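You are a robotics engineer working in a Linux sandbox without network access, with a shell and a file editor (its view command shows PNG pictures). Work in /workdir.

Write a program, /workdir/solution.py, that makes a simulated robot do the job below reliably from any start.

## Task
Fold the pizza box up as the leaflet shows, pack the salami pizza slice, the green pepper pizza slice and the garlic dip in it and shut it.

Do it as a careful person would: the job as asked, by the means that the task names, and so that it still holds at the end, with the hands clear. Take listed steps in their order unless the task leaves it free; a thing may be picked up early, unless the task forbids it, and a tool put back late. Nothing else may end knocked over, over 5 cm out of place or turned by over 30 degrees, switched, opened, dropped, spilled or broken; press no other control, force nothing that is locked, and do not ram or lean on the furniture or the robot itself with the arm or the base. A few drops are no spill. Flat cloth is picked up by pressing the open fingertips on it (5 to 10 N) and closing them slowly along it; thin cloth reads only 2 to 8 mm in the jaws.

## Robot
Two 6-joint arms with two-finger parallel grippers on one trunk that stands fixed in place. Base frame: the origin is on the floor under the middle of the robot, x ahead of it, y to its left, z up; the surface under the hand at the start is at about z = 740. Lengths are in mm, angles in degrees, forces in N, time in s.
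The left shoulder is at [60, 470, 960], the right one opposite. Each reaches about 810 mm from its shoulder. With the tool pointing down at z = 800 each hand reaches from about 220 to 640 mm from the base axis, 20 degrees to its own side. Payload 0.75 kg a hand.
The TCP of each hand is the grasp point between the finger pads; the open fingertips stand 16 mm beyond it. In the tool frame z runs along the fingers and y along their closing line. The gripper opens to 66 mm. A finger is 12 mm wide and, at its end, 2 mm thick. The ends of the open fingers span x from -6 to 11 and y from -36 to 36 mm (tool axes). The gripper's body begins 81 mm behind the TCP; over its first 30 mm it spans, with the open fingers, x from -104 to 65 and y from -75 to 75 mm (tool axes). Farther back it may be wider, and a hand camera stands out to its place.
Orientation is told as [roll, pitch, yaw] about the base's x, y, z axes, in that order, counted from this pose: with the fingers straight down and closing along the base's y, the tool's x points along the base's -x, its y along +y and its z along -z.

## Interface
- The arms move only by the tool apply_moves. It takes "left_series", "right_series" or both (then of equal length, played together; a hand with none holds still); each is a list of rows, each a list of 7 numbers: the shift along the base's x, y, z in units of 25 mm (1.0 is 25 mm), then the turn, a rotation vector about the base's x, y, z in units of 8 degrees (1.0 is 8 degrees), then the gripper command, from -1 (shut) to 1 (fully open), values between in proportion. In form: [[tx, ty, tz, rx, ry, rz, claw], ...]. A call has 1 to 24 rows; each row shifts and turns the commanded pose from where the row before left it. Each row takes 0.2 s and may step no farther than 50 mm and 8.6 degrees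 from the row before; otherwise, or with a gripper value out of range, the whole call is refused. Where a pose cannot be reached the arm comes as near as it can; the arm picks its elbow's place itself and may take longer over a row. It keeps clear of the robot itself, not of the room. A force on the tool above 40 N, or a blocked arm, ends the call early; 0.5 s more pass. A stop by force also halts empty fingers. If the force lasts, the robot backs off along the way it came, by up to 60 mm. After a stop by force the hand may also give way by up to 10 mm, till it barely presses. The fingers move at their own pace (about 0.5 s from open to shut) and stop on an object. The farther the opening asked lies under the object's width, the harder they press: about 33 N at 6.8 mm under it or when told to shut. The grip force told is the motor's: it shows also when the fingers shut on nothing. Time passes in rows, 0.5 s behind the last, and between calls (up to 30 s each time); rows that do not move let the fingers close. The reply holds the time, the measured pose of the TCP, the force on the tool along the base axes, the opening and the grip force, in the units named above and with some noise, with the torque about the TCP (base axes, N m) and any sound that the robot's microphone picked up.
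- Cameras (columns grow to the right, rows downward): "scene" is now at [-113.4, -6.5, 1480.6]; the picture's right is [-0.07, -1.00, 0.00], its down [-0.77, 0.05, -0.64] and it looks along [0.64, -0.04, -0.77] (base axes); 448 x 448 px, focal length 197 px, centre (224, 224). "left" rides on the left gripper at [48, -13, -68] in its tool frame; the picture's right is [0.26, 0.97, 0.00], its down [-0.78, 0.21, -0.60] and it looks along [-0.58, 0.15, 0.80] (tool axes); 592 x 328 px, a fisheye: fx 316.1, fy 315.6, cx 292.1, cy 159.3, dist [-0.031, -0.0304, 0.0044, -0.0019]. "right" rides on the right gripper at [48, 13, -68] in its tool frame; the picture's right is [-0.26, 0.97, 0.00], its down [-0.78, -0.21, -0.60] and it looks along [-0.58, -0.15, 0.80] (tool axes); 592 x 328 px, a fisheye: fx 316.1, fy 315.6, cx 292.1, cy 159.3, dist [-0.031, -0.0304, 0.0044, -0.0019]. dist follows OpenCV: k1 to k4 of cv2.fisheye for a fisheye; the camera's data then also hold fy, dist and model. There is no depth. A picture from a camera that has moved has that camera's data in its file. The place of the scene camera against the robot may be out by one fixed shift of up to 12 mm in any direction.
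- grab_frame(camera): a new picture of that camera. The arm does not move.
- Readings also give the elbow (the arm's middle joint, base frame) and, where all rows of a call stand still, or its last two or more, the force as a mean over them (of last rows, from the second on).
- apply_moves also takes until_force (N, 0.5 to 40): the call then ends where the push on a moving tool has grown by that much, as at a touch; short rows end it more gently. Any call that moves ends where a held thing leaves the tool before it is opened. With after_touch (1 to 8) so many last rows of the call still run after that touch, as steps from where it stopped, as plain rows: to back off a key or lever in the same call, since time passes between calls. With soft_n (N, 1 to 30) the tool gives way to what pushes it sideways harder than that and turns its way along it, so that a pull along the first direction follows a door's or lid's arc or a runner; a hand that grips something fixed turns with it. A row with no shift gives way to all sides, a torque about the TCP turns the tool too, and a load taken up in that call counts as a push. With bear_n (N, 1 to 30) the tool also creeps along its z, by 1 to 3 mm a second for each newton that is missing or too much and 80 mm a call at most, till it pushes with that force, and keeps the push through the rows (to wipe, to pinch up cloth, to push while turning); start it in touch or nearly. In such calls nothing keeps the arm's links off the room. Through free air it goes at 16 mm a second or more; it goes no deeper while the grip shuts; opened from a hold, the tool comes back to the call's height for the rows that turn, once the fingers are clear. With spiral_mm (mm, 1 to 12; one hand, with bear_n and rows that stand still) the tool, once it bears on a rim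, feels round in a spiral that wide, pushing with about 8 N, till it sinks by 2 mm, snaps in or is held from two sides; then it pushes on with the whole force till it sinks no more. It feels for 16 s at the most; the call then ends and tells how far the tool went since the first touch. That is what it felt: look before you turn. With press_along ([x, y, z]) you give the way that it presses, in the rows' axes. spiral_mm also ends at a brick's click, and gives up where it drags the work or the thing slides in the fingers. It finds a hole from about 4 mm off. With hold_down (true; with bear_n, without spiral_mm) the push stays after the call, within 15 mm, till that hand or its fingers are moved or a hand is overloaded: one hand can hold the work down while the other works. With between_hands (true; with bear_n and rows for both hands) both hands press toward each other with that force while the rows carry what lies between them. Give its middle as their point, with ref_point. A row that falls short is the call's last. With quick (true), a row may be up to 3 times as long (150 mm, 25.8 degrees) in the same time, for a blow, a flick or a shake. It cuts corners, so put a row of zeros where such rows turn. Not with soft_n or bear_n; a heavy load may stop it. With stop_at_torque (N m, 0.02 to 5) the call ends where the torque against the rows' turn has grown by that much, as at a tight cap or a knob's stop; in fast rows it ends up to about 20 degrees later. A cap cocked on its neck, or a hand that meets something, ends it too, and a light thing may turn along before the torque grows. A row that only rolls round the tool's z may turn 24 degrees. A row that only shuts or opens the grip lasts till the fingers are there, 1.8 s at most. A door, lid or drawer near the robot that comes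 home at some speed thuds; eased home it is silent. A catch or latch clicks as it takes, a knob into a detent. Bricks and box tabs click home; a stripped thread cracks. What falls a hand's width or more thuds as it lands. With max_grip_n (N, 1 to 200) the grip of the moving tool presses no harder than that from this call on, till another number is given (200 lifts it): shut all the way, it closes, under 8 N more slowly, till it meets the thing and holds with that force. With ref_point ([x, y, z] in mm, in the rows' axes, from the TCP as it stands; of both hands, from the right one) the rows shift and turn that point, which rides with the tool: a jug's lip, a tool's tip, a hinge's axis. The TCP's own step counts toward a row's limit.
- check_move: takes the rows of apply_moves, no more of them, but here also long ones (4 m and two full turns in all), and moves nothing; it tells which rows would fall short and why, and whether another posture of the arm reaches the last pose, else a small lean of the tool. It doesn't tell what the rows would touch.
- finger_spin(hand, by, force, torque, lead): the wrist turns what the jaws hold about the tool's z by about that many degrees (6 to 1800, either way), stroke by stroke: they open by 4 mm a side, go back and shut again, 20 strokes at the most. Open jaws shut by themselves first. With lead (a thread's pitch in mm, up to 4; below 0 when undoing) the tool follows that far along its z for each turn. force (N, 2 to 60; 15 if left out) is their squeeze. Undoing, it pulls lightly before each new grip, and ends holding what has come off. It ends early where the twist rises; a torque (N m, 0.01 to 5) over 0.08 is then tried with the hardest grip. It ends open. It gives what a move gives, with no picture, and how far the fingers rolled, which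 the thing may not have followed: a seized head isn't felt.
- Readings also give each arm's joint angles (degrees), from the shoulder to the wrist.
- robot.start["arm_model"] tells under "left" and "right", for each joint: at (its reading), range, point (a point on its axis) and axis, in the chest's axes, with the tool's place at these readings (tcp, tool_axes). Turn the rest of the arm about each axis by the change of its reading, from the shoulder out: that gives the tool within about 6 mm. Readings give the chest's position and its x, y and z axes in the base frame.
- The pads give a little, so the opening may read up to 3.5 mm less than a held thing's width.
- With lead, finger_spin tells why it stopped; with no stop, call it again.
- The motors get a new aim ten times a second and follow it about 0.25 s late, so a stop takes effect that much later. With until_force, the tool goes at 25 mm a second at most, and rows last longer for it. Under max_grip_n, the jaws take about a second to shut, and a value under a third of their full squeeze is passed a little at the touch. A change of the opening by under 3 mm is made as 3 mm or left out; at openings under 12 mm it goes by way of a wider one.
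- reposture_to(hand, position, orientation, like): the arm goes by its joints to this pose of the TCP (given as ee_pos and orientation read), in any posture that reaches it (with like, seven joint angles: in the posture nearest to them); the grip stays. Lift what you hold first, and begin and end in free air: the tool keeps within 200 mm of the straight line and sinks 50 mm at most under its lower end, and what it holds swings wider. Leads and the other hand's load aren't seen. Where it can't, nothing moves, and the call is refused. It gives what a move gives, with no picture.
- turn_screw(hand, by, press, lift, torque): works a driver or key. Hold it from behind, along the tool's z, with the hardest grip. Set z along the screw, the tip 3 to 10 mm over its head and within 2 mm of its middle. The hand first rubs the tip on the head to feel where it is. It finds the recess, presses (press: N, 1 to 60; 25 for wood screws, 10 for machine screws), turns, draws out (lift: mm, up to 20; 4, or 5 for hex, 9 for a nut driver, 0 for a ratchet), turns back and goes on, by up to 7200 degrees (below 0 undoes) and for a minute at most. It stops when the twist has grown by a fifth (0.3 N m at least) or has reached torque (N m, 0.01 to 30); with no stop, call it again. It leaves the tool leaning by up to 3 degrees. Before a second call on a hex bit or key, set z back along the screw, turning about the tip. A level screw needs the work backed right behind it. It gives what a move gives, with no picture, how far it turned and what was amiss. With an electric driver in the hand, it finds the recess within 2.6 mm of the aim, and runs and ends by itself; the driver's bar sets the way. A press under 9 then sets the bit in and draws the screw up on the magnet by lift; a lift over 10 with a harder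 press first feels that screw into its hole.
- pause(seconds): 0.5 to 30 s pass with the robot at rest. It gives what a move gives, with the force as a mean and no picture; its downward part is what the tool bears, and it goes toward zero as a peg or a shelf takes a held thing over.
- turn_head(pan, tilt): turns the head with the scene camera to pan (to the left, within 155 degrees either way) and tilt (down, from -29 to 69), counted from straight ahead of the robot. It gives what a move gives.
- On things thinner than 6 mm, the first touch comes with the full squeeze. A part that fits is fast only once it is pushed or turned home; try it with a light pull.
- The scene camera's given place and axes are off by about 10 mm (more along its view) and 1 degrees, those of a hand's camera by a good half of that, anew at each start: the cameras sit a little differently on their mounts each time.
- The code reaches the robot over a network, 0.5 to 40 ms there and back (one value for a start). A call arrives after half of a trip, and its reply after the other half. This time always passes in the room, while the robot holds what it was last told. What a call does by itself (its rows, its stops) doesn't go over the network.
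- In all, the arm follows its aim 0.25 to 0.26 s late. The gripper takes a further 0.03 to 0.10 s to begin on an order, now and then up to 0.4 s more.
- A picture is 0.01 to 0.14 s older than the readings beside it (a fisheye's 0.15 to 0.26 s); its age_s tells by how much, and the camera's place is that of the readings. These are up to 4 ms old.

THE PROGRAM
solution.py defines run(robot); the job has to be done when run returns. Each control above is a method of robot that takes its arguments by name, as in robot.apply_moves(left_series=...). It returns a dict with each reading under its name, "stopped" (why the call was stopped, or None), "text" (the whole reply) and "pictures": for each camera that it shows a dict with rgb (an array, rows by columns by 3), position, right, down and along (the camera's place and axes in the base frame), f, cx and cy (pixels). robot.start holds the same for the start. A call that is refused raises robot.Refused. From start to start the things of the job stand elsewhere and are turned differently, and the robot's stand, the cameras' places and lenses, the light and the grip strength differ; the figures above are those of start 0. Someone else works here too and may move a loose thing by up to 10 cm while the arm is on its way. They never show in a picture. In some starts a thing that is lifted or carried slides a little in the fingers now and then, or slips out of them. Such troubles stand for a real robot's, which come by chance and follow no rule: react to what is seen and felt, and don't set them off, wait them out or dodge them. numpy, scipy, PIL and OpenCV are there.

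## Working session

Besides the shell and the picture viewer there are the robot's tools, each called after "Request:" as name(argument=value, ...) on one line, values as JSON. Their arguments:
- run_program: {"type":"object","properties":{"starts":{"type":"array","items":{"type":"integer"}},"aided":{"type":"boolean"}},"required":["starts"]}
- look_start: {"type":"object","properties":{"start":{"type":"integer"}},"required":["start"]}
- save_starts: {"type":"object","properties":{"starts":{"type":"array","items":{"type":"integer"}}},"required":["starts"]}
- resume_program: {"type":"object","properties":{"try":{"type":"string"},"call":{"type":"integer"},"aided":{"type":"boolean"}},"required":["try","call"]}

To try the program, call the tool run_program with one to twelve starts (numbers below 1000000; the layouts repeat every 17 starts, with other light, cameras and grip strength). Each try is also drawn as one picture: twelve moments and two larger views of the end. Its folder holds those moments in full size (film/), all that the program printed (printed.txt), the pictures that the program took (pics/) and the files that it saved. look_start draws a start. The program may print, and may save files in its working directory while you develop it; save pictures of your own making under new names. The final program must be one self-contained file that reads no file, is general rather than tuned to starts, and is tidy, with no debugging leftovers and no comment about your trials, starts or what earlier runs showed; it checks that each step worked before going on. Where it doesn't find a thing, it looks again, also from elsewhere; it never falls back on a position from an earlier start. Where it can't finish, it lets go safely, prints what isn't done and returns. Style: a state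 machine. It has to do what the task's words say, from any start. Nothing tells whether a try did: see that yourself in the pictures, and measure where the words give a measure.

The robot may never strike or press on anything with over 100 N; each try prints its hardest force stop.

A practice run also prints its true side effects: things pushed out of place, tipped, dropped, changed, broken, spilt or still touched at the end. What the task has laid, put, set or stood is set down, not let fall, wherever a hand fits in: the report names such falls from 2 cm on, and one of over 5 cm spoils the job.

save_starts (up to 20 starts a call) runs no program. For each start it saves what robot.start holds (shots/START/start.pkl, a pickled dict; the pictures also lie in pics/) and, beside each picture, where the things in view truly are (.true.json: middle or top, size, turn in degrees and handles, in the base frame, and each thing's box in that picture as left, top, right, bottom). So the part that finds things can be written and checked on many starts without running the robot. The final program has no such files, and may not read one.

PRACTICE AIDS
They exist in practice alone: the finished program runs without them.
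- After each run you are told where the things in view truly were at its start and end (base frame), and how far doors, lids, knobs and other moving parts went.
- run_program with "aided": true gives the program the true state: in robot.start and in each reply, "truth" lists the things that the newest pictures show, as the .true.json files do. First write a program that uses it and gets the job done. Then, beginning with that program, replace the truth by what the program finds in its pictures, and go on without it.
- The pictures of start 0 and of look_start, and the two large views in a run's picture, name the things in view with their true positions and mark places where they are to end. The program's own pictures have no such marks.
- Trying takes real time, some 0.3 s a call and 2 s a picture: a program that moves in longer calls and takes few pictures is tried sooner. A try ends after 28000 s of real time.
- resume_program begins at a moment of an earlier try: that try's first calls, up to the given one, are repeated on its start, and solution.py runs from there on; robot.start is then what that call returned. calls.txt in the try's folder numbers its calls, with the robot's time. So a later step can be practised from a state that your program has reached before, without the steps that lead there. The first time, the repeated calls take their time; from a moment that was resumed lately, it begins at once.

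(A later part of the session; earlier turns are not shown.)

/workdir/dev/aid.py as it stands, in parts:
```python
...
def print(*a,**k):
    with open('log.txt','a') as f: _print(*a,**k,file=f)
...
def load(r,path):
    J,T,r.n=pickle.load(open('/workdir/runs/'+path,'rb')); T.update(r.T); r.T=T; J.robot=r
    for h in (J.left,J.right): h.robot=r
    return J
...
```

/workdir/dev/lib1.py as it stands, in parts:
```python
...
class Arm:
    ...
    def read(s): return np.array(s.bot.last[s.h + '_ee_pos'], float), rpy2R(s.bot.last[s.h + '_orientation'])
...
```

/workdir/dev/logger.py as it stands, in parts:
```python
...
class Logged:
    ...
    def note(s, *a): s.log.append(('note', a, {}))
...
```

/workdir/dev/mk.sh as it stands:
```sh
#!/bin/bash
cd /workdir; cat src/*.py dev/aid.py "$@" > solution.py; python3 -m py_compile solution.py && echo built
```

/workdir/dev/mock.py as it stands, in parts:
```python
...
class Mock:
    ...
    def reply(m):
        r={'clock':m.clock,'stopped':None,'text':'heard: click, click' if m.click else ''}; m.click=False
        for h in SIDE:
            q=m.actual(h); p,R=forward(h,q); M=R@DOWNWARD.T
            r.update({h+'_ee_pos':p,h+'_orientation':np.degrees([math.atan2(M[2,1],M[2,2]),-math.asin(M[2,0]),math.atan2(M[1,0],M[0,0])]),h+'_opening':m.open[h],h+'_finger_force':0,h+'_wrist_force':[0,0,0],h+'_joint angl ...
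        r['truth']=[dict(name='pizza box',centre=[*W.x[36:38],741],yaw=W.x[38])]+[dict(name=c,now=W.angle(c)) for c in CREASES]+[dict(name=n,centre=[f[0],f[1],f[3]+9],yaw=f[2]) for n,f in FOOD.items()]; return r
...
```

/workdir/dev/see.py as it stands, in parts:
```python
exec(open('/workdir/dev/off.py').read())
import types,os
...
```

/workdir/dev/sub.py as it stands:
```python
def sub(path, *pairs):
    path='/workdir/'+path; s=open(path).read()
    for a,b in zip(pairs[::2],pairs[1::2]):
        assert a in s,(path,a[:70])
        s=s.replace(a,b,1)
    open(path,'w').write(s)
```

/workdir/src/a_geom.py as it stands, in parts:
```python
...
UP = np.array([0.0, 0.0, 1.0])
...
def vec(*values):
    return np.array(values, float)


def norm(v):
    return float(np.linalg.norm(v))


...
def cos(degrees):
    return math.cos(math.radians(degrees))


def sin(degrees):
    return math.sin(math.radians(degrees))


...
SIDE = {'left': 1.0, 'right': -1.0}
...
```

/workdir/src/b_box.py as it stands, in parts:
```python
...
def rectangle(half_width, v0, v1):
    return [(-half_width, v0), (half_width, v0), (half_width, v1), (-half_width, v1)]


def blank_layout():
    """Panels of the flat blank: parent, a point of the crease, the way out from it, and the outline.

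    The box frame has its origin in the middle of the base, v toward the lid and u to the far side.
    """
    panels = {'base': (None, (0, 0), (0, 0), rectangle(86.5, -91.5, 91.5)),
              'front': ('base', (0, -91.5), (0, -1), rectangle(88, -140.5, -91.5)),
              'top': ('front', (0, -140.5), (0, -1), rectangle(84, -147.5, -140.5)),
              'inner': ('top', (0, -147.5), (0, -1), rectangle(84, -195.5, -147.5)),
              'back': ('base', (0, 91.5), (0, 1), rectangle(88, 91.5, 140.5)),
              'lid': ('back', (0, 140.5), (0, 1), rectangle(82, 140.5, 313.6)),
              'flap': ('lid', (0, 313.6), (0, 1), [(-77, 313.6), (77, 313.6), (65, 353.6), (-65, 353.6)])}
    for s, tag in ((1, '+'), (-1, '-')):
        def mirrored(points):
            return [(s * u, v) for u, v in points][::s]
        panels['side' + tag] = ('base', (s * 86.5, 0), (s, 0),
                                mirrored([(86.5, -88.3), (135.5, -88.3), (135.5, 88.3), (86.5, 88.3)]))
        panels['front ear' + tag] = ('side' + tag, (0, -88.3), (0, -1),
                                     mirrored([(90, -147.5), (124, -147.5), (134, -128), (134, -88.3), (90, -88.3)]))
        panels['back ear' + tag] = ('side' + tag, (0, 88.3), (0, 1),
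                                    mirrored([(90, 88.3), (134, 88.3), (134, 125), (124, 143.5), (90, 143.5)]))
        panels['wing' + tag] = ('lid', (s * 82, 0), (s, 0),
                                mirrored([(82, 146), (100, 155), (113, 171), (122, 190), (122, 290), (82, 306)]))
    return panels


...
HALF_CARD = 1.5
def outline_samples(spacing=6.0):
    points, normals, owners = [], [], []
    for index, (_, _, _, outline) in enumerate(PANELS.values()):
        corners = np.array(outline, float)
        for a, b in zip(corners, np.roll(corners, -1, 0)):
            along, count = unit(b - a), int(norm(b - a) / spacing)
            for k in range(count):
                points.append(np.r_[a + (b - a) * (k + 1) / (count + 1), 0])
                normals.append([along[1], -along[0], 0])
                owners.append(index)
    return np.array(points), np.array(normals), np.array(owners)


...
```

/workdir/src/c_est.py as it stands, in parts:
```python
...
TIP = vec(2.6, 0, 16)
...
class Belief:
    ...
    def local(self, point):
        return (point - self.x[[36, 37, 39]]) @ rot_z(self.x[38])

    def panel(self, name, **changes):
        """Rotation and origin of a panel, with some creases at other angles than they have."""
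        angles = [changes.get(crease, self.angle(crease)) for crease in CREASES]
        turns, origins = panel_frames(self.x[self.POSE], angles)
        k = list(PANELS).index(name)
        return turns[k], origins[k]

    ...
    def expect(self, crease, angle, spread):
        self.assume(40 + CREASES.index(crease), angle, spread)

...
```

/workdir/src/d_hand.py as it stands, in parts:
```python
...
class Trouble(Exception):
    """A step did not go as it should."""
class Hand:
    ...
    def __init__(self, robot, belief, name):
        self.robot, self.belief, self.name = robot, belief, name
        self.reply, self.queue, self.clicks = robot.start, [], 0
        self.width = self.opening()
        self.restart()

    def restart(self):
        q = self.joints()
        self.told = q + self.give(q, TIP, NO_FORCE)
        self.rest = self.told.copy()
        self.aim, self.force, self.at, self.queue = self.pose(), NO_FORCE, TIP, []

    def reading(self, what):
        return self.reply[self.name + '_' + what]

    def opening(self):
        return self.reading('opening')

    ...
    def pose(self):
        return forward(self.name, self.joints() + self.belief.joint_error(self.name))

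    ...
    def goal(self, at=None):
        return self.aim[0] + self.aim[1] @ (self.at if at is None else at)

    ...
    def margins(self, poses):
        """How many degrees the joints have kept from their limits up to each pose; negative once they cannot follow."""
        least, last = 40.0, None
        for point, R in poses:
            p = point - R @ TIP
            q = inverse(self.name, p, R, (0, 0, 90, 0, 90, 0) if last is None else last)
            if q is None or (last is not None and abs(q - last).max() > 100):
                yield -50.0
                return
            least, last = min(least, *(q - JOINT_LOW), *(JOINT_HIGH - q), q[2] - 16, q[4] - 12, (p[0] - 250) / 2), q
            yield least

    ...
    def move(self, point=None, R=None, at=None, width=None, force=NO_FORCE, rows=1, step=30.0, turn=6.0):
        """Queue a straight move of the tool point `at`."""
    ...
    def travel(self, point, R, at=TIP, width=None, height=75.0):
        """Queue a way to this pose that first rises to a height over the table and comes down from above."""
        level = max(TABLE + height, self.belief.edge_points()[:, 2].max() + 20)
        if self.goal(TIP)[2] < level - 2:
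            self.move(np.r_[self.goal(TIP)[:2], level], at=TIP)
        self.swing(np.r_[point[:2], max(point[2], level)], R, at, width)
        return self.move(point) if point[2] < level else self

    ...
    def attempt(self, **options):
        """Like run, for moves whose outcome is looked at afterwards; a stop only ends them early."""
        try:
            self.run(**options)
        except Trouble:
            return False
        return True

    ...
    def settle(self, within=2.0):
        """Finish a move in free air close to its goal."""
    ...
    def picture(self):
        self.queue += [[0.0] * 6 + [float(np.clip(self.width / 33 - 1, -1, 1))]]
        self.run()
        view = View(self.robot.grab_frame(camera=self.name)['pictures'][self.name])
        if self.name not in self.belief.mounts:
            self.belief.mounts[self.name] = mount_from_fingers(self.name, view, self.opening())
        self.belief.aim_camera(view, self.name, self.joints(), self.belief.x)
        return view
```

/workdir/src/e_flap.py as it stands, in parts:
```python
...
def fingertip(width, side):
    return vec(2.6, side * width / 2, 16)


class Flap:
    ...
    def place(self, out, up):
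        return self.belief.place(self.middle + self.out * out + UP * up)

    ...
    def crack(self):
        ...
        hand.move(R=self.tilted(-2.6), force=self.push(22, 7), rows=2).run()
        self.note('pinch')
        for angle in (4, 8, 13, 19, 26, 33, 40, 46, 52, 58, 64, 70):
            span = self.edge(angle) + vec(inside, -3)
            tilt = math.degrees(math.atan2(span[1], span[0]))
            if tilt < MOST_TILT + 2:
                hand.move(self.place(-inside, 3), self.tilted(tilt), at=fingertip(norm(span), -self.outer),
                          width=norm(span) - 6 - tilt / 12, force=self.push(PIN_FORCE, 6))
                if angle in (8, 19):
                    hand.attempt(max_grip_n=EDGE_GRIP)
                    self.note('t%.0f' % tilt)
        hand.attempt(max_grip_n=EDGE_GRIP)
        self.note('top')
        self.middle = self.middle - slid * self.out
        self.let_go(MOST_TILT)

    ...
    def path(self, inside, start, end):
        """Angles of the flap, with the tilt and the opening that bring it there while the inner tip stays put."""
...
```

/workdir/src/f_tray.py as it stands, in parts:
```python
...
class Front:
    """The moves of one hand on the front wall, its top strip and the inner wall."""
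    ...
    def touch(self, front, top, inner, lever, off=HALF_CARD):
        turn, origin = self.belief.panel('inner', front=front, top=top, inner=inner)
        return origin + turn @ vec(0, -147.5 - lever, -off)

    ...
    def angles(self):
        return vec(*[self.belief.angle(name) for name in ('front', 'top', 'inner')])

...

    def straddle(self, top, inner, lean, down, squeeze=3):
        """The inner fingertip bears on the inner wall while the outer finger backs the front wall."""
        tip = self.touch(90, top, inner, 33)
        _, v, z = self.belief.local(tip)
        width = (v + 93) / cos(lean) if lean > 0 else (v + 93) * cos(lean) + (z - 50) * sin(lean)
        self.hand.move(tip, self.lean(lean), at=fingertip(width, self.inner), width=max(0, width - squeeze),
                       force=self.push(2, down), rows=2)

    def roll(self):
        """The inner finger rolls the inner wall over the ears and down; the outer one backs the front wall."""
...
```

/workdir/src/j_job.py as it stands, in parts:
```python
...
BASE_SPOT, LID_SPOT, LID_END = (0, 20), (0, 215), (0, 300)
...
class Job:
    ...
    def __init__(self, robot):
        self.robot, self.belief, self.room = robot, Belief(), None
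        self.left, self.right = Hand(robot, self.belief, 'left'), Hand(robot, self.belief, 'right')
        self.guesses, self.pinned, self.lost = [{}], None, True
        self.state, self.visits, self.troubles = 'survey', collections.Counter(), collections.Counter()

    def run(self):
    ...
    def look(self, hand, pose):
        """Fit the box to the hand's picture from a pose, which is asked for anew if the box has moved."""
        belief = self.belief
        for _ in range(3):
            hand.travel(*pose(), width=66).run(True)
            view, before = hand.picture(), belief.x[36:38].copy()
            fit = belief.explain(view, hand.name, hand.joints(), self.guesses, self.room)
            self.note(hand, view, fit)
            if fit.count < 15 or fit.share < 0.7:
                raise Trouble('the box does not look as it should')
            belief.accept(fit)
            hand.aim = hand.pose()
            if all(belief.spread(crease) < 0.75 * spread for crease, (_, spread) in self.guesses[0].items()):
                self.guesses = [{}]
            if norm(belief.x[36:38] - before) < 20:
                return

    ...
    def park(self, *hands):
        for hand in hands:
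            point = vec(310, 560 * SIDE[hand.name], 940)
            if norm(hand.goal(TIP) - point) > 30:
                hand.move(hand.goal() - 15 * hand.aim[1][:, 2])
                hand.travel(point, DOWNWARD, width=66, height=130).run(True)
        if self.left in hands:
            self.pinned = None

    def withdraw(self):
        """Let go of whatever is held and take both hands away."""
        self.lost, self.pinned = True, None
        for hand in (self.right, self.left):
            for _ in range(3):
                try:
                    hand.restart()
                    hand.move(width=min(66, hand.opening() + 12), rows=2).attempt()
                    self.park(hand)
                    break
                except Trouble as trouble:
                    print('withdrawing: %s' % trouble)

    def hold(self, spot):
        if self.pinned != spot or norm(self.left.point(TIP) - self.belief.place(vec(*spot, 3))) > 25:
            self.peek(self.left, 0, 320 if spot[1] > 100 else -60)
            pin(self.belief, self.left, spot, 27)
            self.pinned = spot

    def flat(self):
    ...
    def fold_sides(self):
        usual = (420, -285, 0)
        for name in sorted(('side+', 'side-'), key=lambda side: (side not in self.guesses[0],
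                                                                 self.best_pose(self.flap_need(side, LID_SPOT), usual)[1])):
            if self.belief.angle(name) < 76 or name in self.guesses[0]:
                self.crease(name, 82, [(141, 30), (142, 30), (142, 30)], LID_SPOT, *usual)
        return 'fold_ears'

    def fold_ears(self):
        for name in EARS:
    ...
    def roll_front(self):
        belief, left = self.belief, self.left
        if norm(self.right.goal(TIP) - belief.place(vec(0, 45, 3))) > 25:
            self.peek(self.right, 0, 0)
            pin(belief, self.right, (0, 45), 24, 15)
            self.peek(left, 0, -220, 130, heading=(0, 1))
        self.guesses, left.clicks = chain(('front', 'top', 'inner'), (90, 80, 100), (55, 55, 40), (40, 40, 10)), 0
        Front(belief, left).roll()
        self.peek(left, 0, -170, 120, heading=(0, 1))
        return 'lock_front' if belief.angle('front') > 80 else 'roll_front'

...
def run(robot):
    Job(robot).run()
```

```bash
cd /workdir && cp -r src /tmp/src_bak && cat > /tmp/ed.py <<'EOF'
import sys; sys.path.insert(0,'/workdir/dev')
from sub import sub
sub('src/b_box.py',
"rectangle(84, -195.5, -147.5)),", "[(-82, -195.3), (82, -195.3), (84, -147.5), (-84, -147.5)]),",
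"""    return np.array(points), np.array(normals), np.array(owners)
""",
"""    points = np.array(points)
    tabs = (points[:, 1] < -195) & (abs(abs(points[:, 0]) - 47.5) < 16.5)
    points[tabs, 1] -= 3
    return points, np.array(normals), np.array(owners)
""")
sub('src/d_hand.py',
"self.reply, self.queue, self.clicks = robot.start, [], 0", "self.reply, self.queue, self.clicks, self.partner = robot.start, [], 0, None",
"""    def reading(self, what):""",
"""    def press_again(self, reply):
        \"\"\"A stop leaves both arms where they stand, so a hand that was pressing has to do so anew.\"\"\"
        point, R, at, force = self.goal(), self.aim[1], self.at, self.force
        self.reply = reply
        self.restart()
        if force.any():
            self.move(point, R, at=at, force=force, rows=2).attempt()

    def presses_at(self, point):
        return self.force.any() and norm(self.point(TIP) - point) < 25

    def reading(self, what):""",
"(p[0] - 250) / 2", "(p[0] - 245) / 2",
"""                self.restart()
                raise Trouble(self.reply['stopped'])""",
"""                self.restart()
                self.partner.press_again(self.reply)
                raise Trouble(self.reply['stopped'])""",
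"""        return view


""","""        return view
""")
sub('src/e_flap.py', "if angle in (8, 19):", "if angle == 4:")
s=open('/workdir/src/f_tray.py').read()
i=s.index("    def straddle(")
s=s[:i]+'''    def straddle(self, top, inner, lean, down, squeeze, lever=33):
        """The inner fingertip bears on the inner wall while the outer finger backs the front wall."""
        tip = self.touch(90, top, inner, lever)
        _, v, z = self.belief.local(tip)
        width = (v + 93) / cos(lean) if lean > 0 else (v + 93) * cos(lean) + (z - 50) * sin(lean)
        self.hand.move(tip, self.lean(lean), at=fingertip(width, self.inner), width=max(0, width - squeeze),
                       force=self.push(2, down), rows=2)

    def roll_over(self):
        """The inner finger rolls the inner wall over the ears and down; the outer one backs the front wall."""
        hand, start = self.hand, self.angles()
        hand.travel(self.touch(*start, 32) - 22 * self.inward, self.lean(28), at=fingertip(48, self.inner), width=44,
                    height=110).settle()
        for front, top, inner, lean in ((45, 28, 2, 28), (58, 36, 4, 28), (70, 44, 6, 26), (80, 52, 8, 22),
                                        (85, 62, 10, 18), (87, 74, 11, 14), (88, 86, 12, 10)):
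            push, slope = 2 + top / 14, front + top + inner
            hand.move(self.touch(front, top, inner + start[2], 30), self.lean(lean), rows=2,
                      force=self.push(push * sin(slope), -push * cos(slope)))
        hand.attempt(max_grip_n=200)
        hand.note('up')
        for inner, lean, down in ((20, 5, 11), (32, 0, 11), (43, -5, 9), (53, -8, 7)):
            self.straddle(97, inner, lean, down, 0)
        hand.attempt()
        hand.note('down')

    def roll_again(self):
        """A wall that has sprung open stays curled: the outer finger stands it up, the inner one comes down behind it."""
        def wall(angle):
            turn, origin = self.belief.panel('front', front=angle)
            return origin + turn @ vec(0, -128, -HALF_CARD)

        hand, (front, _, inner) = self.hand, self.angles()
        hand.travel(wall(front) - 15 * self.inward, self.lean(38), at=fingertip(66, -self.inner), width=66, height=110).settle(3)
        for angle in np.linspace(front, 90, 6):
            hand.move(wall(angle), force=self.push(2, 0))
        hand.attempt(max_grip_n=200)
        hand.note('up')
        for top, lean, down in ((62, 25, 3), (74, 15, 7), (86, 4, 9), (97, -8, 7)):
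            self.straddle(top, min(inner, 53), lean, down, 0)
        hand.attempt()
        hand.note('down')

    def tuck(self):
        """The jaws bring the inner wall home; if its tabs jam on the floor, they take it again lower down."""
        hand = self.hand
        for top, inner, lean, down in ((92, 68, -6, 2), (84, 82, -2, 0), (78, 94, 2, 0), (76, 104, 6, 0)):
            self.straddle(top, inner, lean, down, 9)
            hand.attempt()
            hand.note('in%d' % inner)
        for lever in (41, 43):
            if hand.opening() > 10:
                self.straddle(84, 86, -2, 0, -5)
                self.straddle(84, 86, -5, 0, -5, lever)
                for top, inner, lean in ((84, 86, -5), (78, 96, 1), (76, 104, 7)):
                    self.straddle(top, inner, lean, 0, 14, lever)
                    hand.attempt()
                    hand.note('again%d' % inner)
        self.straddle(90, 90, 0, 5, 9)
        hand.attempt()
        hand.note('home')
        hand.move(at=TIP, width=30, rows=2).move(hand.goal() + 60 * UP).attempt()
'''
open('/workdir/src/f_tray.py','w').write(s)
sub('src/j_job.py',
"""        self.guesses, self.pinned, self.lost = [{}], None, True
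""","""        self.left.partner, self.right.partner = self.right, self.left
        self.guesses, self.lost = [{}], True
""",
"""            hand.travel(*pose(), width=66).run(True)
            view,""","""            self.go(hand, *pose())
            view,""",
"fit.count < 15 or fit.share < 0.7","fit.count < 10 or fit.share < 0.7",
"""        if self.left in hands:
            self.pinned = None
""","""
    def go(self, hand, point, R):
        \"\"\"Take an empty hand to a pose; the other one makes way unless it holds the box down.\"\"\"
        other = hand.partner
        if not other.force.any() and norm((other.goal(TIP) - point)[:2]) < 350:
            self.park(other)
        if hand.force.any():
            hand.move(hand.goal() + 25 * UP)
        hand.travel(point, R, width=66).run(True)
""",
"self.lost, self.pinned = True, None","self.lost = True",
"""        if self.pinned != spot or norm(self.left.point(TIP) - self.belief.place(vec(*spot, 3))) > 25:
""","""        if not self.left.presses_at(self.belief.place(vec(*spot, 3))):
""",
"""            self.pinned = spot
""","",
"""(142, 30)], LID_SPOT, *usual)
""","""(142, 30)], LID_SPOT, *usual)
                for end in ('front ear', 'back ear'):
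                    self.belief.expect(end + name[-1], -6, 5)
""",
"""        if norm(self.right.goal(TIP) - belief.place(vec(0, 45, 3))) > 25:""","""        if not self.right.presses_at(belief.place(vec(0, 45, 3))):""",
"(55, 55, 40), (40, 40, 10)), 0\n        Front(belief, left).roll()\n",
"""(51, 54, 48), (40, 40, 10)), 0
        front = Front(belief, left)
        if front.angles().sum() < 110:
            front.roll_over()
        else:
            front.roll_again()
        front.tuck()
""")
EOF
python3 /tmp/ed.py && dev/mk.sh && tail -5 src/d_hand.py && cat dev/mock.py | head -80
```

```text
built
        view = View(self.robot.grab_frame(camera=self.name)['pictures'][self.name])
        if self.name not in self.belief.mounts:
            self.belief.mounts[self.name] = mount_from_fingers(self.name, view, self.opening())
        self.belief.aim_camera(view, self.name, self.joints(), self.belief.x)
        return view
import sys,os,glob,json,pickle,runpy
os.makedirs('/tmp/mock',exist_ok=True); os.chdir('/tmp/mock'); open('log.txt','w').close()
exec(compile(open('/workdir/solution.py').read(),'solution.py','exec'))
s=int(sys.argv[1]); st=pickle.load(open('/workdir/shots/%d/start.pkl'%s,'rb')); TT={}
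for f in glob.glob('/workdir/shots/%d/pics/*.true.json'%s):
    for t in json.load(open(f))['things']: TT[t['name']]=t
W=Belief(); b=TT['pizza box']; W.x[36:39]=(*b['centre'][:2],b['yaw']); sal=TT['salami pizza slice']['centre']; bx,by=sal[0]-92,sal[1]
FOOD={n:vec(*TT[n]['centre'][:2],TT[n]['yaw'],752) for n in ('salami pizza slice','green pepper pizza slice','garlic dip')}
def poly(im,v,pts,c):
    pts=np.array(pts,float); P=np.vstack([np.linspace(a,b,30) for a,b in zip(pts,np.roll(pts,-1,0))]); cv2.fillPoly(im,[np.round((v.project(P)-.5).clip(-2000,2000)*8).astype(np.int32)],c,shift=3)
def rect(x0,x1,y0,y1,z): return [(x0,y0,z),(x1,y0,z),(x1,y1,z),(x0,y1,z)]
class Mock:
    class Refused(Exception): pass
    def __init__(m):
        m.clock=0; m.click=False; m.pose={h:(np.array(st[h+'_ee_pos'],float),from_rpy(st[h+'_orientation'])) for h in SIDE}; m.open={h:66. for h in SIDE}; m.held=None; m.rest={}
        m.q={h:np.array(st[h+'_joint angles'],float)[[0,1,3,4,5,6]] for h in SIDE}; m.v={h:View(st['pictures'][h]) for h in SIDE}
        m.dark={h:cv2.morphologyEx((m.v[h].light<62).astype(np.uint8),cv2.MORPH_CLOSE,np.ones((15,15)))>0 for h in SIDE}
        m.mount={h:mount_from_fingers(h,View(st['pictures'][h]),66) for h in SIDE}; m.start=dict(m.reply(),pictures=st['pictures'])
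    def actual(m,h):
        q=inverse(h,*m.pose[h],m.q[h]); m.q[h]=m.q[h] if q is None else q
        H=Hand.__new__(Hand); H.name=h; m.rest[h]=np.clip(m.rest.get(h,m.q[h]),m.q[h]-PLAY,m.q[h]+PLAY); return m.rest[h]-H.give(m.q[h],TIP,NO_FORCE)
    def reply(m):
        r={'clock':m.clock,'stopped':None,'text':'heard: click, click' if m.click else ''}; m.click=False
        for h in SIDE:
            q=m.actual(h); p,R=forward(h,q); M=R@DOWNWARD.T
            r.update({h+'_ee_pos':p,h+'_orientation':np.degrees([math.atan2(M[2,1],M[2,2]),-math.asin(M[2,0]),math.atan2(M[1,0],M[0,0])]),h+'_opening':m.open[h],h+'_finger_force':0,h+'_wrist_force':[0,0,0],h+'_joint angles':np.insert(q,2,0)})
        r['truth']=[dict(name='pizza box',centre=[*W.x[36:38],741],yaw=W.x[38])]+[dict(name=c,now=W.angle(c)) for c in CREASES]+[dict(name=n,centre=[f[0],f[1],f[3]+9],yaw=f[2]) for n,f in FOOD.items()]; return r
    def apply_moves(m,left_series=None,right_series=None,**k):
        for h,rows in (('left',left_series),('right',right_series)):
            for row in rows or []:
                row=np.array(row); assert norm(row[:3])<=2.001 and norm(row[3:6])<=1.076
                p,R=m.pose[h]; m.pose[h]=(p+row[:3]*25,rot(row[3:6]*8)@R); m.open[h]=(row[6]+1)*33; m.clock+=.2; q=m.actual(h)
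                if m.pose[h][0][0]<245: raise m.Refused('x<250')
                if h=='left':
                    p,R=forward(h,q); yaw=math.degrees(math.atan2(R[1,1],R[0,1]))
                    for n,f in FOOD.items():
                        w=50 if 'dip' in n else 37
                        if m.held is None and m.open[h]<w and norm(p[:2]-f[:2])<28 and p[2]<f[3]+26: m.held=(n,rot_z(-yaw)@(f[[0,1,3]]-p),f[2]-yaw,w)
                    if m.held:
                        n,d,a,w=m.held; FOOD[n][[0,1,3]]=p+rot_z(yaw)@d; FOOD[n][2]=yaw+a
                        if m.open[h]>w: m.held=None; FOOD[n][3]=743
                        else: m.open[h]=w
        m.clock+=.8; return m.reply()
    def pause(m,seconds): m.clock+=seconds; return m.reply()
    def turn_head(m,**k): return m.reply()
    def grab_frame(m,camera):
        pic=dict(st['pictures'][camera]); v=View(pic)
        if camera!='scene':
            p,R=forward(camera,m.actual(camera)); v.place,v.axes=p+R@m.mount[camera][0],m.mount[camera][1]@R.T
        im=np.zeros_like(pic['rgb']); im[:]=(150,110,80); P=v.on_level(np.dstack(np.meshgrid(np.arange(v.width)+.5,np.arange(v.height)+.5)),740)
        im[(P[...,0]>bx-195)&(P[...,0]<bx+600)&(P[...,1]>by-945)&(P[...,1]<by+255)]=(110,165,125)
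        poly(im,v,rect(bx+255,bx+600,by-520,by-125,740),(230,230,230)); poly(im,v,rect(bx-140,bx+140,by-85,by+85,752),(160,108,68))
        im[shadow(v.project,W.frames(),im.shape[:2])>0]=(175,145,105)
        for n,f in FOOD.items():
            at=lambda pts,z:[f[[0,1,3]]+rot_z(f[2])@vec(x,y,z) for x,y in pts]; ring=lambda x,y,r:[(x+r*cos(a),y+r*sin(a)) for a in range(0,360,30)]
            if 'dip' in n: poly(im,v,at(ring(0,0,25.5),24),(50,160,80)); poly(im,v,at(ring(0,0,8),24),(230,230,230))
            else:
                poly(im,v,at([(-57,0),(45,-25),(45,25)],10),(235,195,100)); poly(im,v,at([(45,-25),(55,-28),(55,28),(45,25)],15),(215,145,65))
                for x,y in ((-10,0),(25,10),(25,-10)): poly(im,v,at(ring(x,y,7),10),(190,50,40) if 'sal' in n else (70,140,40))
        if camera!='scene': im[m.dark[camera]]=pic['rgb'][m.dark[camera]]
        pic['rgb']=im; r=m.reply(); r['pictures']={camera:pic}; return r
M=Mock()
def after(obj,name,fn):
    f=getattr(obj,name) if obj else globals()[name]
    def g(*a,**k): r=f(*a,**k); fn(*a); return r
    setattr(obj,name,g) if obj else globals().__setitem__(name,g)
def put(**k):
    for c,a in k.items(): W.expect(c,a,1)
after(Flap,'crack',lambda f:put(**{f.name:28})); after(Flap,'sweep',lambda f,*a:put(**{f.name:70})); after(Flap,'press_over',lambda f,e,h:put(**{f.name:85 if 'side' in f.name else e-55}))
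after(None,'fold_ear',lambda B,h,n,*a:put(**{n:92}))
def moved(B,*a): W.x[36:39]=B.x[36:39]+vec(4,-3,1)
after(None,'carry',moved); after(None,'drag',moved)
after(Front,'raise_wall',lambda f:put(front=33,top=33)); after(Front,'roll',lambda f:put(front=90,top=80,inner=100))
def clicked(*a):
    if W.angle('top')==80: put(top=88,inner=92,**{'side+':90,'side-':90}); M.click=True
after(None,'press_front',clicked); after(Lid,'lift',lambda l:put(back=14))
after(Lid,'push',lambda l,a,b:put(back=42) if b==25 else put(back=88,lid=90) if b>170 else 0)
run(M); _print(''.join(l for l in open('log.txt') if not l.startswith('  #'))[-int(sys.argv[2]) if len(sys.argv)>2 else -1500:])
```

```bash
cd /workdir && cat dev/brief.py dev/off.py dev/see.py dev/mont.py; ls runs | tail -8; ls runs/058_start17 | head -40; grep -n "raise_front\|roll_front" -A3 runs/058_start17/log.txt | tail -20
```

```text
import sys,glob,re
for d in sorted(glob.glob('/workdir/runs/%s_start*'%sys.argv[1])):
    out=[]; 
    for l in open(d+'/log.txt'):
        w=l.split()
        if not w: continue
        if l.startswith('=='):
            k=w.index('CK'); out.append('[%s@%s]'%(w[k-1].replace('fold_','').replace('_front',''),w[k+1]))
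        elif l.startswith('  #'):
            if len(w)>2 and w[2].startswith('top'): out.append(('c' if w[2]=='top' else 's')+w[-1][1:])
            elif len(w)>2 and w[2]=='held' and w[-1][0]=='a': out.append('p'+w[-1][1:])
        elif l.startswith(' #'):
            if w[1]=='look' and float(w[4])<0.85: out.append('?%s:%s,%s'%(w[0],w[3],w[4]))
        elif 'heard' in l: out.append('<%s>'%' '.join(w[2:]))
        elif 'STOP' in l: out.append('STOP%s(%s)'%(w[0],'force' if 'force' in l else 'left' if 'left the' in l else l[20:70]))
        else: out.append('{%s}'%l.strip()[:int(sys.argv[2]) if len(sys.argv)>2 else 110])
    print(d[-10:],' '.join(out))
import sys,pickle,glob,time,json
exec(''.join(open(f).read() for f in sorted(glob.glob('/workdir/src/*.py'))))
np.set_printoptions(precision=1,suppress=True,linewidth=220)
def shot(s):
    st=pickle.load(open('/workdir/shots/%d/start.pkl'%s,'rb')); T={}
    for f in glob.glob('/workdir/shots/%d/pics/*.true.json'%s):
        for t in json.load(open(f))['things']: T[t['name']]=t
    return st,T
def readlog(d):
    L=pickle.load(open(d if d.endswith('pkl') else '/workdir/runs/%s/log.pkl'%d,'rb'))
    for name,kw,r in L:
        for p in (r.get('pictures') or {}).values():
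            if p['rgb'].ndim<3: p['rgb']=cv2.imdecode(p['rgb'],1)
    return L
exec(open('/workdir/dev/off.py').read())
import types,os
m=sys.modules['sol']=types.ModuleType('sol'); m.__dict__.update({k:v for k,v in globals().items() if isinstance(v,type)})
from PIL import Image
def replay(d,calls,draw=True):
    L=readlog(d); fs=[]
    J=pickle.load(open(sorted(glob.glob('/workdir/runs/%s/ck_*.pkl'%d),key=lambda f:int(f.split('_')[-1][:-4]))[-1],'rb'))[0]
    for i,(name,kw,r) in enumerate(L):
        if name=='note' and kw[0]=='belief' and L[i-1][2].get('n') in calls:
            g=L[i-1][2]; _,h,q,x,cov,mounts,guesses=kw; B=Belief(); B.x,B.cov,B.mounts=x.copy(),cov.copy(),mounts
            v=View(g['pictures'][h]); B.aim_camera(v,h,q,B.x); fit=B.explain(v,h,q,guesses,J.room); B.aim_camera(v,h,q,fit.x)
            own,_,at,nm=B.silhouette(v,fit.x); card=card_mask(v)*J.room.backdrop(v); found,miss,tell=find_edges(v,card,at,nm,3)
            b=g['truth'].get('pizza box'); print(g['n'],fit.count,'%.2f'%fit.share,fit.x[36:39],b and (b['centre'],b['yaw']),{c:round(a) for c,a in zip(CREASES,fit.x[40:]) if c in guesses[0]})
            im=v.rgb.copy()
            for p,f,ms,t in zip(at,found,miss,tell): cv2.circle(im,tuple((p-.5).round().astype(int)),2,(0,0,255) if f and abs(ms)<1.8 else (255,0,0) if t else (255,255,255),-1)
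            fs.append('/tmp/s%d.png'%g['n']); Image.fromarray(im).save(fs[-1])
    return fs
if __name__=='__main__':
    fs=[]
    for a in sys.argv[1:]:
        d,c=a.split(':'); fs+=replay(d.replace('_','_start'),[int(k) for k in c.split(',')])
    os.system('python3 /workdir/dev/mont.py %d 1 %s'%(min(3,len(fs)) if len(fs)!=4 else 2,' '.join(fs)))
import sys,glob
from PIL import Image, ImageDraw
def mont(fs,out='/tmp/a.png',cols=3,scale=1.0,rot=True):
    ims=[]
    for f in fs:
        im=Image.open(f).convert('RGB')
        if rot and im.size[0]==592: im=im.rotate(180)
        elif im.size==(448,448): im=im.crop((0,40,448,288)).resize((592,328),Image.LANCZOS)
        im=im.resize((int(im.size[0]*scale),int(im.size[1]*scale)),Image.LANCZOS)
        ImageDraw.Draw(im).text((30,3),f.split('/')[-1],fill=(255,0,0))
        ims.append(im)
    w,h=ims[0].size
    W=Image.new('RGB',(w*min(cols,len(ims)),h*((len(ims)+cols-1)//cols)))
    for j,im in enumerate(ims): W.paste(im,((j%cols)*w,(j//cols)*h))
    W.save(out)
if __name__=='__main__':
    mont(sys.argv[3:],cols=int(sys.argv[1]),scale=float(sys.argv[2]))
057_start25
057_start32
058_start17
058_start19
058_start25
058_start32
058_start40
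058_start46
calls.txt
ck_0.pkl
ck_104.pkl
ck_205.pkl
ck_275.pkl
ck_29.pkl
ck_325.pkl
ck_339.pkl
ck_344.pkl
ck_369.pkl
ck_379.pkl
ck_389.pkl
ck_399.pkl
film
film.png
log.pkl
log.txt
pics
printed.txt
solution.py
85:== raise_front CK 275 t=560 422,-290,742 y0 t0 si+=86 fe+=92 be+=91 si-=84 fe-=92 be-=93
86- #279 look r n66 0.90 s0.9 at 423,-290,0 off 2,-2,0.1 z0.4 
87- #290 look r n89 1.00 s1.0 at 439,-90,164 off -0,0,0.4 z0.4 
88- #293 look r n75 0.89 s0.4 at 440,-89,164 off 1,1,0.4 z0.4 
--
96:== roll_front CK 325 t=650 438,-96,741 y163 t0 fr=34 to=38 si+=88 fe+=92 be+=91 si-=84 fe-=92 be-=93
97-  #329 up p6,-56,46 F9,-6,10 w44/0 438,-96,741 y163 t0 fr=84 to=93 in=15 si+=90 fe+=91 be+=91 si-=91 fe-=96 be-=93
98-  #330 down p7,-64,16 F11,-12,5 w30/4 438,-96,741 y163 t0 fr=89 to=97 in=57 si+=90 fe+=90 be+=91 si-=90 fe-=90 be-=93
99-  #331 in68 p6,-70,17 F-4,5,2 w20/15 438,-97,741 y163 t0 fr=91 to=80 in=85 si+=90 fe+=92 be+=91 si-=90 fe-=92 be-=93
```

```bash
cd /workdir && cat >> dev/aid.py <<'EOF'
def resumed(r,*cks):
    """the checkpoint that matches the moment resumed from"""
    def miss(c):
        J=pickle.load(open('/workdir/runs/'+c,'rb'))[0]; q=max((J.left.reply,J.right.reply),key=lambda q:q['clock'])
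        return sum(norm(np.array(q[h+'_ee_pos'])-r.start[h+'_ee_pos']) for h in SIDE)
    cks=['%s_start%s/ck_%s.pkl'%tuple(c.split('/')) for c in cks]; c=min(cks,key=miss); print('RESUME',c,'%.1f'%miss(c))
    J=load(r,c); J.left.partner,J.right.partner=J.right,J.left
    for h in (J.left,J.right): h.reply=r.start
    return J
EOF
cat > dev/e47.py <<'EOF'
def main(r):
    resumed(r,'058/17/344','058/19/331','058/25/323','058/32/269','058/40/339','058/46/324').run()
EOF
sed -i "s/after(Front,'roll',/after(Front,'tuck',/; s/<245: raise m.Refused('x<250')/<240: raise m.Refused('x<240')/" dev/mock.py; dev/mk.sh && python3 dev/mock.py 0 1500; dev/mk.sh dev/e47.py
```

```text
built
4 off 0,0,-0.0 z-0.1 fl=106~4(107)
 #503 look r n50 0.79 s0.9 at 423,-24,174 off -1,-1,0.3 z-0.1 
== raise_lid CK 503 t=1079 424,-23,741 y174 t0 fr=90 to=88 in=92 fl=107 si+=90 fe+=92 be+=92 wi+=91 si-=90 fe-=92 be-=92 wi-=91
 #508 look r n83 1.00 s0.5 at 424,-23,174 off -0,-0,0.2 z-0.0 
 #516 look r n50 0.98 s0.8 at 403,17,181 off -1,0,0.2 z-0.0 
 #520 look l n78 0.99 s0.3 at 404,18,181 off -0,1,0.1 z-0.0 
 #526 look r n122 0.99 s0.7 at 404,16,181 off 0,-1,0.0 z-0.0 
 #536 look r n115 0.99 s0.4 at 404,16,181 off -0,-1,-0.1 z-0.0 ba=15~1(14) li=-1~2(0)
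== raise_lid CK 536 t=1148 404,17,741 y181 t0 fr=90 to=88 in=92 ba=14 fl=107 si+=90 fe+=92 be+=92 wi+=91 si-=90 fe-=92 be-=92 wi-=91
 #540 look l n78 1.00 s0.4 at 404,17,181 off 0,-0,0.0 z-0.0 
 #546 look r n117 0.99 s0.3 at 404,16,181 off 0,-1,-0.0 z-0.0 
 #554 look r n109 0.92 s1.4 at 402,11,181 off -2,-6,-0.3 z-0.1 ba=39~2(42) li=5~2(0)
== pack CK 554 t=1191 404,17,741 y181 t0 fr=90 to=88 in=92 ba=42 fl=107 si+=90 fe+=92 be+=92 wi+=91 si-=90 fe-=92 be-=92 wi-=91
== shut CK 554 t=1191 404,17,741 y181 t0 fr=90 to=88 in=92 ba=42 fl=107 si+=90 fe+=92 be+=92 wi+=91 si-=90 fe-=92 be-=92 wi-=91
 #558 look l n79 1.00 s1.4 at 404,16,181 off -0,-1,-0.1 z-0.1 
 #564 look r n62 1.00 s1.0 at 403,14,181 off -1,-3,-0.1 z-0.1 
 #577 look l n101 1.00 s1.0 at 403,16,181 off -1,-1,0.0 z-0.1 ba=87~3(88) li=91~3(90)
END t=1274 real=53 404,17,741 y181 t0 fr=90 to=88 in=92 ba=88 li=90 fl=107 si+=90 fe+=92 be+=92 wi+=91 si-=90 fe-=92 be-=92 wi-=91

built
```

Request:
resume_program(try="058_start17", call=344, aided=true)

```text
start 17: the program ran to its end; ended at 1259 s after 306 calls; force stops 0; side effects: none; picture: runs/059_start17/film.png
truly, at the start (base frame, mm): pizza box middle [539.0, -265.0, 741.0], turned 5.0 degrees; salami pizza slice middle [636.0, 243.0, 761.0], turned -90.0 degrees; pizza box inside top [539.0, -264.0, 743.0], turned 5.0 degrees; green pepper pizza slice middle [549.0, 242.0, 761.0], turned 90.0 degrees; garlic dip middle [454.0, 243.0, 764.0], turned -90.0 degrees; pizza box left back ear middle [418.0, -160.0, 741.0], turned to 0.0 degrees (shut 90.0, open 0.0); pizza box left lid wing middle [417.0, -45.0, 741.0], turned to 0.0 degrees (shut 90.0, open 0.0); pizza box left side middle [428.0, -275.0, 741.0], turned to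 0.0 degrees (shut 90.0, open 0.0); pizza box back wall middle [528.0, -149.0, 741.0], turned to -0.0 degrees (shut 90.0, open 0.0); pizza box lid middle [518.0, -39.0, 741.0], turned to 0.0 degrees (shut 90.0, open 0.0); pizza box left front ear middle [439.0, -392.0, 741.0], turned to -0.0 degrees (shut 90.0, open 0.0); pizza box lid flap middle [508.0, 67.0, 741.0], turned to 0.0 degrees (shut 90.0, open 0.0); pizza box front wall middle [549.0, -381.0, 741.0], turned to -0.0 degrees (shut 90.0, open 0.0); pizza box right back ear middle [639.0, -140.0, 741.0], turned to 0.0 degrees (shut 90.0, open 0.0); pizza box right lid wing middle [618.0, -26.0, 741.0], turned to 0.0 degrees (shut 90.0, open 0.0); pizza box wall top middle [552.0, -409.0, 741.0], turned to -0.0 degrees (shut 90.0, open 0.0)
truly, at the end (base frame, mm): pizza box middle [413.0, 34.0, 741.0], turned 178.0 degrees; salami pizza slice middle [636.0, 243.0, 761.0], turned -90.0 degrees; pizza box inside top [413.0, 32.0, 743.0], turned 178.0 degrees; green pepper pizza slice middle [549.0, 242.0, 761.0], turned 90.0 degrees; garlic dip middle [454.0, 243.0, 764.0], turned -90.0 degrees; pizza serving board middle [544.0, 243.0, 746.0], turned -90.0 degrees
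truly, parts that move: pizza box left back ear turns from 90 (shut) to 0 (open) degrees: 0 at the start, -16.8 to 157.1 on the way, 92.9 at the end; pizza box left lid wing turns from 90 (shut) to 0 (open) degrees: 0 at the start, 0 to 165.2 on the way, 98.2 at the end; pizza box left side turns from 90 (shut) to 0 (open) degrees: 0 at the start, 0 to 143.5 on the way, 89.6 at the end; pizza box back wall turns from 90 (shut) to 0 (open) degrees: -0 at the start, -1 to 90.6 on the way, 90.6 at the end; pizza box lid turns from 90 (shut) to 0 (open) degrees: 0 at the start, -1.8 to 92 on the way, 57.8 at the end; pizza box left front ear turns from 90 (shut) to 0 (open) degrees: -0 at the start, -16.5 to 155 on the way, 89.6 at the end; pizza box lid flap turns from 90 (shut) to 0 (open) degrees: 0 at the start, 0 to 171.7 on the way, 103.1 at the end; pizza box front wall turns from 90 (shut) to 0 (open) degrees: -0 at the start, -2.1 to 90.6 on the way, 89.4 at the end
```

```bash
cd /workdir && cut -c1-170 runs/059_start17/log.txt | sed 's/fr=.*in=9[0-9]//; s/si+=.. fe+=.. be+=..//; s/si-=.. fe-=.. be-=..//' | head -110
```

```text
RESUME 058_start17/ck_344.pkl 0.4
== crease_lid CK 344 t=688 440,-98,741 y163 t0   
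== crease wing+ CK 344 t=688 440,-98,741 y163 t0   
 #347 look r n89 1.00 s1.9 at 439,-97,163 off -1,1,0.3 z0.5 
 #356 look r n92 1.00 s1.1 at 431,-70,195 off -3,2,0.1 z0.5 
 #360 look l n96 0.99 s1.0 at 433,-71,195 off -1,1,0.0 z0.5 
 #365 look r n68 0.99 s0.8 at 432,-71,195 off -2,2,-0.3 z0.5 
  #368 wing+ edge i-29,7 o37,-0 F4,11 w66/0 a-0
  #369 wing+ pinch i-26,2 o40,-1 F23,10 w66/0 a-0
  #370 wing+ t-0 i-23,2 o40,2 F25,10 w62/10 a4
#371 STOP stopped in row 11 (right hand): the held thing left the tool; the commanded pose is now th
#372 STOP stopped in row 1 (right hand): the held thing left the tool; the commanded pose is now the
  #372 wing+ top i-14,4 o18,34 F4,2 w44/0 a28
 #377 look l n97 1.00 s1.2 at 435,-69,198 off -1,1,0.3 z0.6 wi+=28~8(27)
 #383 look r n68 1.00 s0.8 at 436,-68,198 off -0,2,0.1 z0.6 wi+=23~2(27)
  #386 wing+ pinch i-25,2 o35,1 F20,6 w59/8 a28
  #389 wing+ top131/42/19 i-19,3 o-9,12 F24,16 w13/0 a132
 #393 look r n64 1.00 s0.9 at 435,-68,198 off -1,1,0.5 z0.5 wi+=68~2(69)
  #397 wing+ over i-91,21 o-25,16 F6,6 w66/0 a152
  #398 wing+ held i-92,20 o-26,15 F4,9 w66/0 a153
 #402 look r n62 1.00 s0.6 at 436,-68,199 off -0,1,0.6 z0.5 wi+=89~1(91)
== crease wing- CK 402 t=785 436,-69,741 y-162 t0  si+=90 be+=91 wi+=91 
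 #407 look r n87 0.94 s1.2 at 429,-61,199 off -1,1,0.9 z0.4 
 #418 look r n88 0.94 s0.6 at 421,-21,173 off -1,2,0.3 z0.4 
 #422 look l n71 0.99 s0.5 at 421,-21,173 off -1,2,0.2 z0.4 
 #427 look r n63 0.86 s0.7 at 421,-22,173 off -1,1,0.3 z0.4 
  #429 wing- edge i-28,7 o38,-1 F-3,14 w66/0 a0
  #430 wing- pinch i-26,2 o40,-1 F22,11 w66/0 a-0
  #431 wing- t-0 i-25,2 o40,2 F13,12 w65/16 a4
  #432 wing- top i-26,3 o7,31 F21,3 w44/0 a0
 #436 look r n91 0.92 s0.9 at 421,-22,173 off -0,1,1.1 z0.4 wi-=-1~4(0)
  #439 wing- edge i-29,7 o36,-1 F-2,13 w66/0 a0
  #440 wing- pinch i-26,1 o40,-2 F23,10 w66/1 a0
  #441 wing- t-0 i-25,2 o40,2 F13,10 w65/17 a4
  #442 wing- top i-27,2 o5,30 F23,3 w42/0 a3
 #446 look r n88 0.91 s1.1 at 420,-23,173 off -1,0,0.5 z0.4 wi-=1~4(3)
  #448 wing- edge i-29,6 o37,-2 F-2,13 w66/1 a3
  #449 wing- pinch i-26,1 o40,-2 F23,11 w66/0 a2
  #450 wing- t-0 i-25,1 o39,1 F13,11 w64/16 a7
  #451 wing- top i-22,2 o12,31 F18,9 w45/3 a56
 #455 look r n93 1.00 s1.5 at 417,-22,170 off -2,2,0.6 z0.4 wi-=18~5(24)
  #461 wing- pinch i-25,1 o36,-0 F21,9 w61/13 a24
  #465 wing- top131/42/18 i-9,15 o5,30 F33,9 w21/19 a79
 #469 look r n94 0.99 s1.6 at 417,-21,167 off -1,3,0.1 z0.4 wi-=33~3(42)
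  #473 wing- pinch i-31,2 o27,-0 F27,5 w58/1 a48
  #475 wing- top131/42/22 i-31,2 o-19,13 F26,2 w17/0 a148
 #479 look r n62 0.94 s1.2 at 418,-23,167 off -0,1,-0.1 z0.4 wi-=75~1(79)
  #484 wing- over i-100,18 o-35,12 F4,4 w66/1 a164
  #485 wing- held i-101,17 o-36,12 F4,4 w66/1 a165
 #489 look r n58 1.00 s0.9 at 417,-24,167 off -1,0,0.0 z0.4 wi-=96~1(98)
== crease flap CK 489 t=915 418,-24,741 y167 t0   si-=89 be-=93 wi-=98
 #494 look r n73 1.00 s1.2 at 416,-22,167 off -0,-0,0.3 z0.4 
 #506 look r n85 0.99 s0.6 at 420,-38,175 off -1,-0,0.5 z0.4 
 #510 look l n64 1.00 s0.7 at 420,-37,174 off -1,1,0.3 z0.4 
 #516 look r n46 1.00 s1.2 at 420,-37,175 off -1,1,0.8 z0.4 
  #518 flap edge i-26,6 o40,-1 F6,12 w66/0 a0
  #519 flap pinch i-25,2 o41,-1 F19,7 w66/0 a1
  #520 flap t-0 i-25,2 o40,2 F24,7 w66/16 a4
  #521 flap top i-15,3 o20,35 F21,12 w47/8 a62
 #525 look r n47 1.00 s0.3 at 420,-37,175 off -1,1,0.7 z0.3 fl=29~3(28)
  #528 flap pinch i-28,2 o30,1 F22,5 w58/3 a37
  #531 flap top132/42/20 i-25,3 o-14,13 F24,7 w14/0 a140
 #535 look r n48 1.00 s0.6 at 420,-37,175 off -1,1,0.7 z0.3 fl=74~1(74)
  #540 flap over i-96,12 o-30,7 F5,2 w66/0 a171
  #541 flap held i-96,11 o-30,7 F4,2 w66/0 a172
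 #545 look r n49 1.00 s0.5 at 420,-37,175 off -1,1,0.8 z0.4 fl=104~2(104)
== raise_lid CK 545 t=1017 421,-38,741 y174 t0  fl=104 si+=90 be+=91 si-=89 be-=93 wi-=98
 #550 look r n83 1.00 s1.6 at 418,-35,175 off 1,-2,1.0 z0.4 
 #561 look r n58 1.00 s0.8 at 416,17,179 off -1,-0,0.6 z0.4 
 #565 look l n47 0.98 s0.4 at 417,17,178 off -0,-0,0.4 z0.4 
 #571 look r n113 1.00 s0.9 at 416,18,179 off -1,1,0.7 z0.4 
 #582 look r n108 0.99 s0.5 at 415,18,179 off -1,1,0.7 z0.4 ba=12~2(14) li=0~2(-1)
== raise_lid CK 582 t=1092 416,17,742 y178 t0  fl=103 si+=90 fe+=90 si-=89 fe-=90 wi-=98
 #586 look l n45 0.96 s0.6 at 416,17,178 off -0,0,0.4 z0.4 
 #592 look r n111 1.00 s0.8 at 415,17,179 off -1,-0,0.6 z0.4 
 #600 look r n91 1.00 s1.9 at 415,16,179 off -1,-2,0.7 z0.4 ba=29~2(58) li=-0~2(-0)
== raise_lid CK 600 t=1132 416,18,741 y178 t0  fl=103 si+=90  wi-=98
 #604 look l n44 0.96 s1.2 at 415,19,179 off 0,-1,0.8 z0.4 
 #610 look r n95 0.94 s2.5 at 410,7,179 off -5,-13,0.5 z0.4 
 #618 look r n77 1.00 s2.2 at 409,9,179 off -6,-12,0.7 z0.4 ba=29~2(45) li=4~2(-0)
== pack CK 618 t=1174 415,21,741 y178 t0  fl=103 si+=90 be+=91 
== shut CK 618 t=1174 415,21,741 y178 t0  fl=103 si+=90 be+=91 
 #622 look l n62 0.95 s1.5 at 412,23,179 off -0,-1,0.1 z0.4 
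 #628 look r n95 0.97 s3.3 at 403,4,179 off -9,-20,-0.1 z0.3 
 #631 look r n83 0.95 s1.2 at 403,5,179 off -9,-19,-0.2 z0.4 
  #636 down p-0,-64,54 F7,10,2 w0/11 413,34,741 y178 t0 fr=89 to=90 in=89 ba=90 li=89 fl=103 si+=90 wi+=90 si-=89 fe-=90 wi-=98
  #638 held p-1,-65,48 F3,5,12 w0/11 413,34,741 y178 t0 fr=89 to=90 in=89 ba=91 li=92 fl=103 si+=90 wi+=90 si-=90 fe-=90 wi-=98
 #644 look l n46 1.00 s1.4 at 412,42,180 off -1,8,1.5 z0.3 ba=88~4(91) li=89~4(58)
 #647 look l n59 0.98 s1.4 at 414,33,180 off 1,-1,1.7 z0.3 li=87~3(58)
END t=1259 real=689 413,34,741 y178 t0 
```

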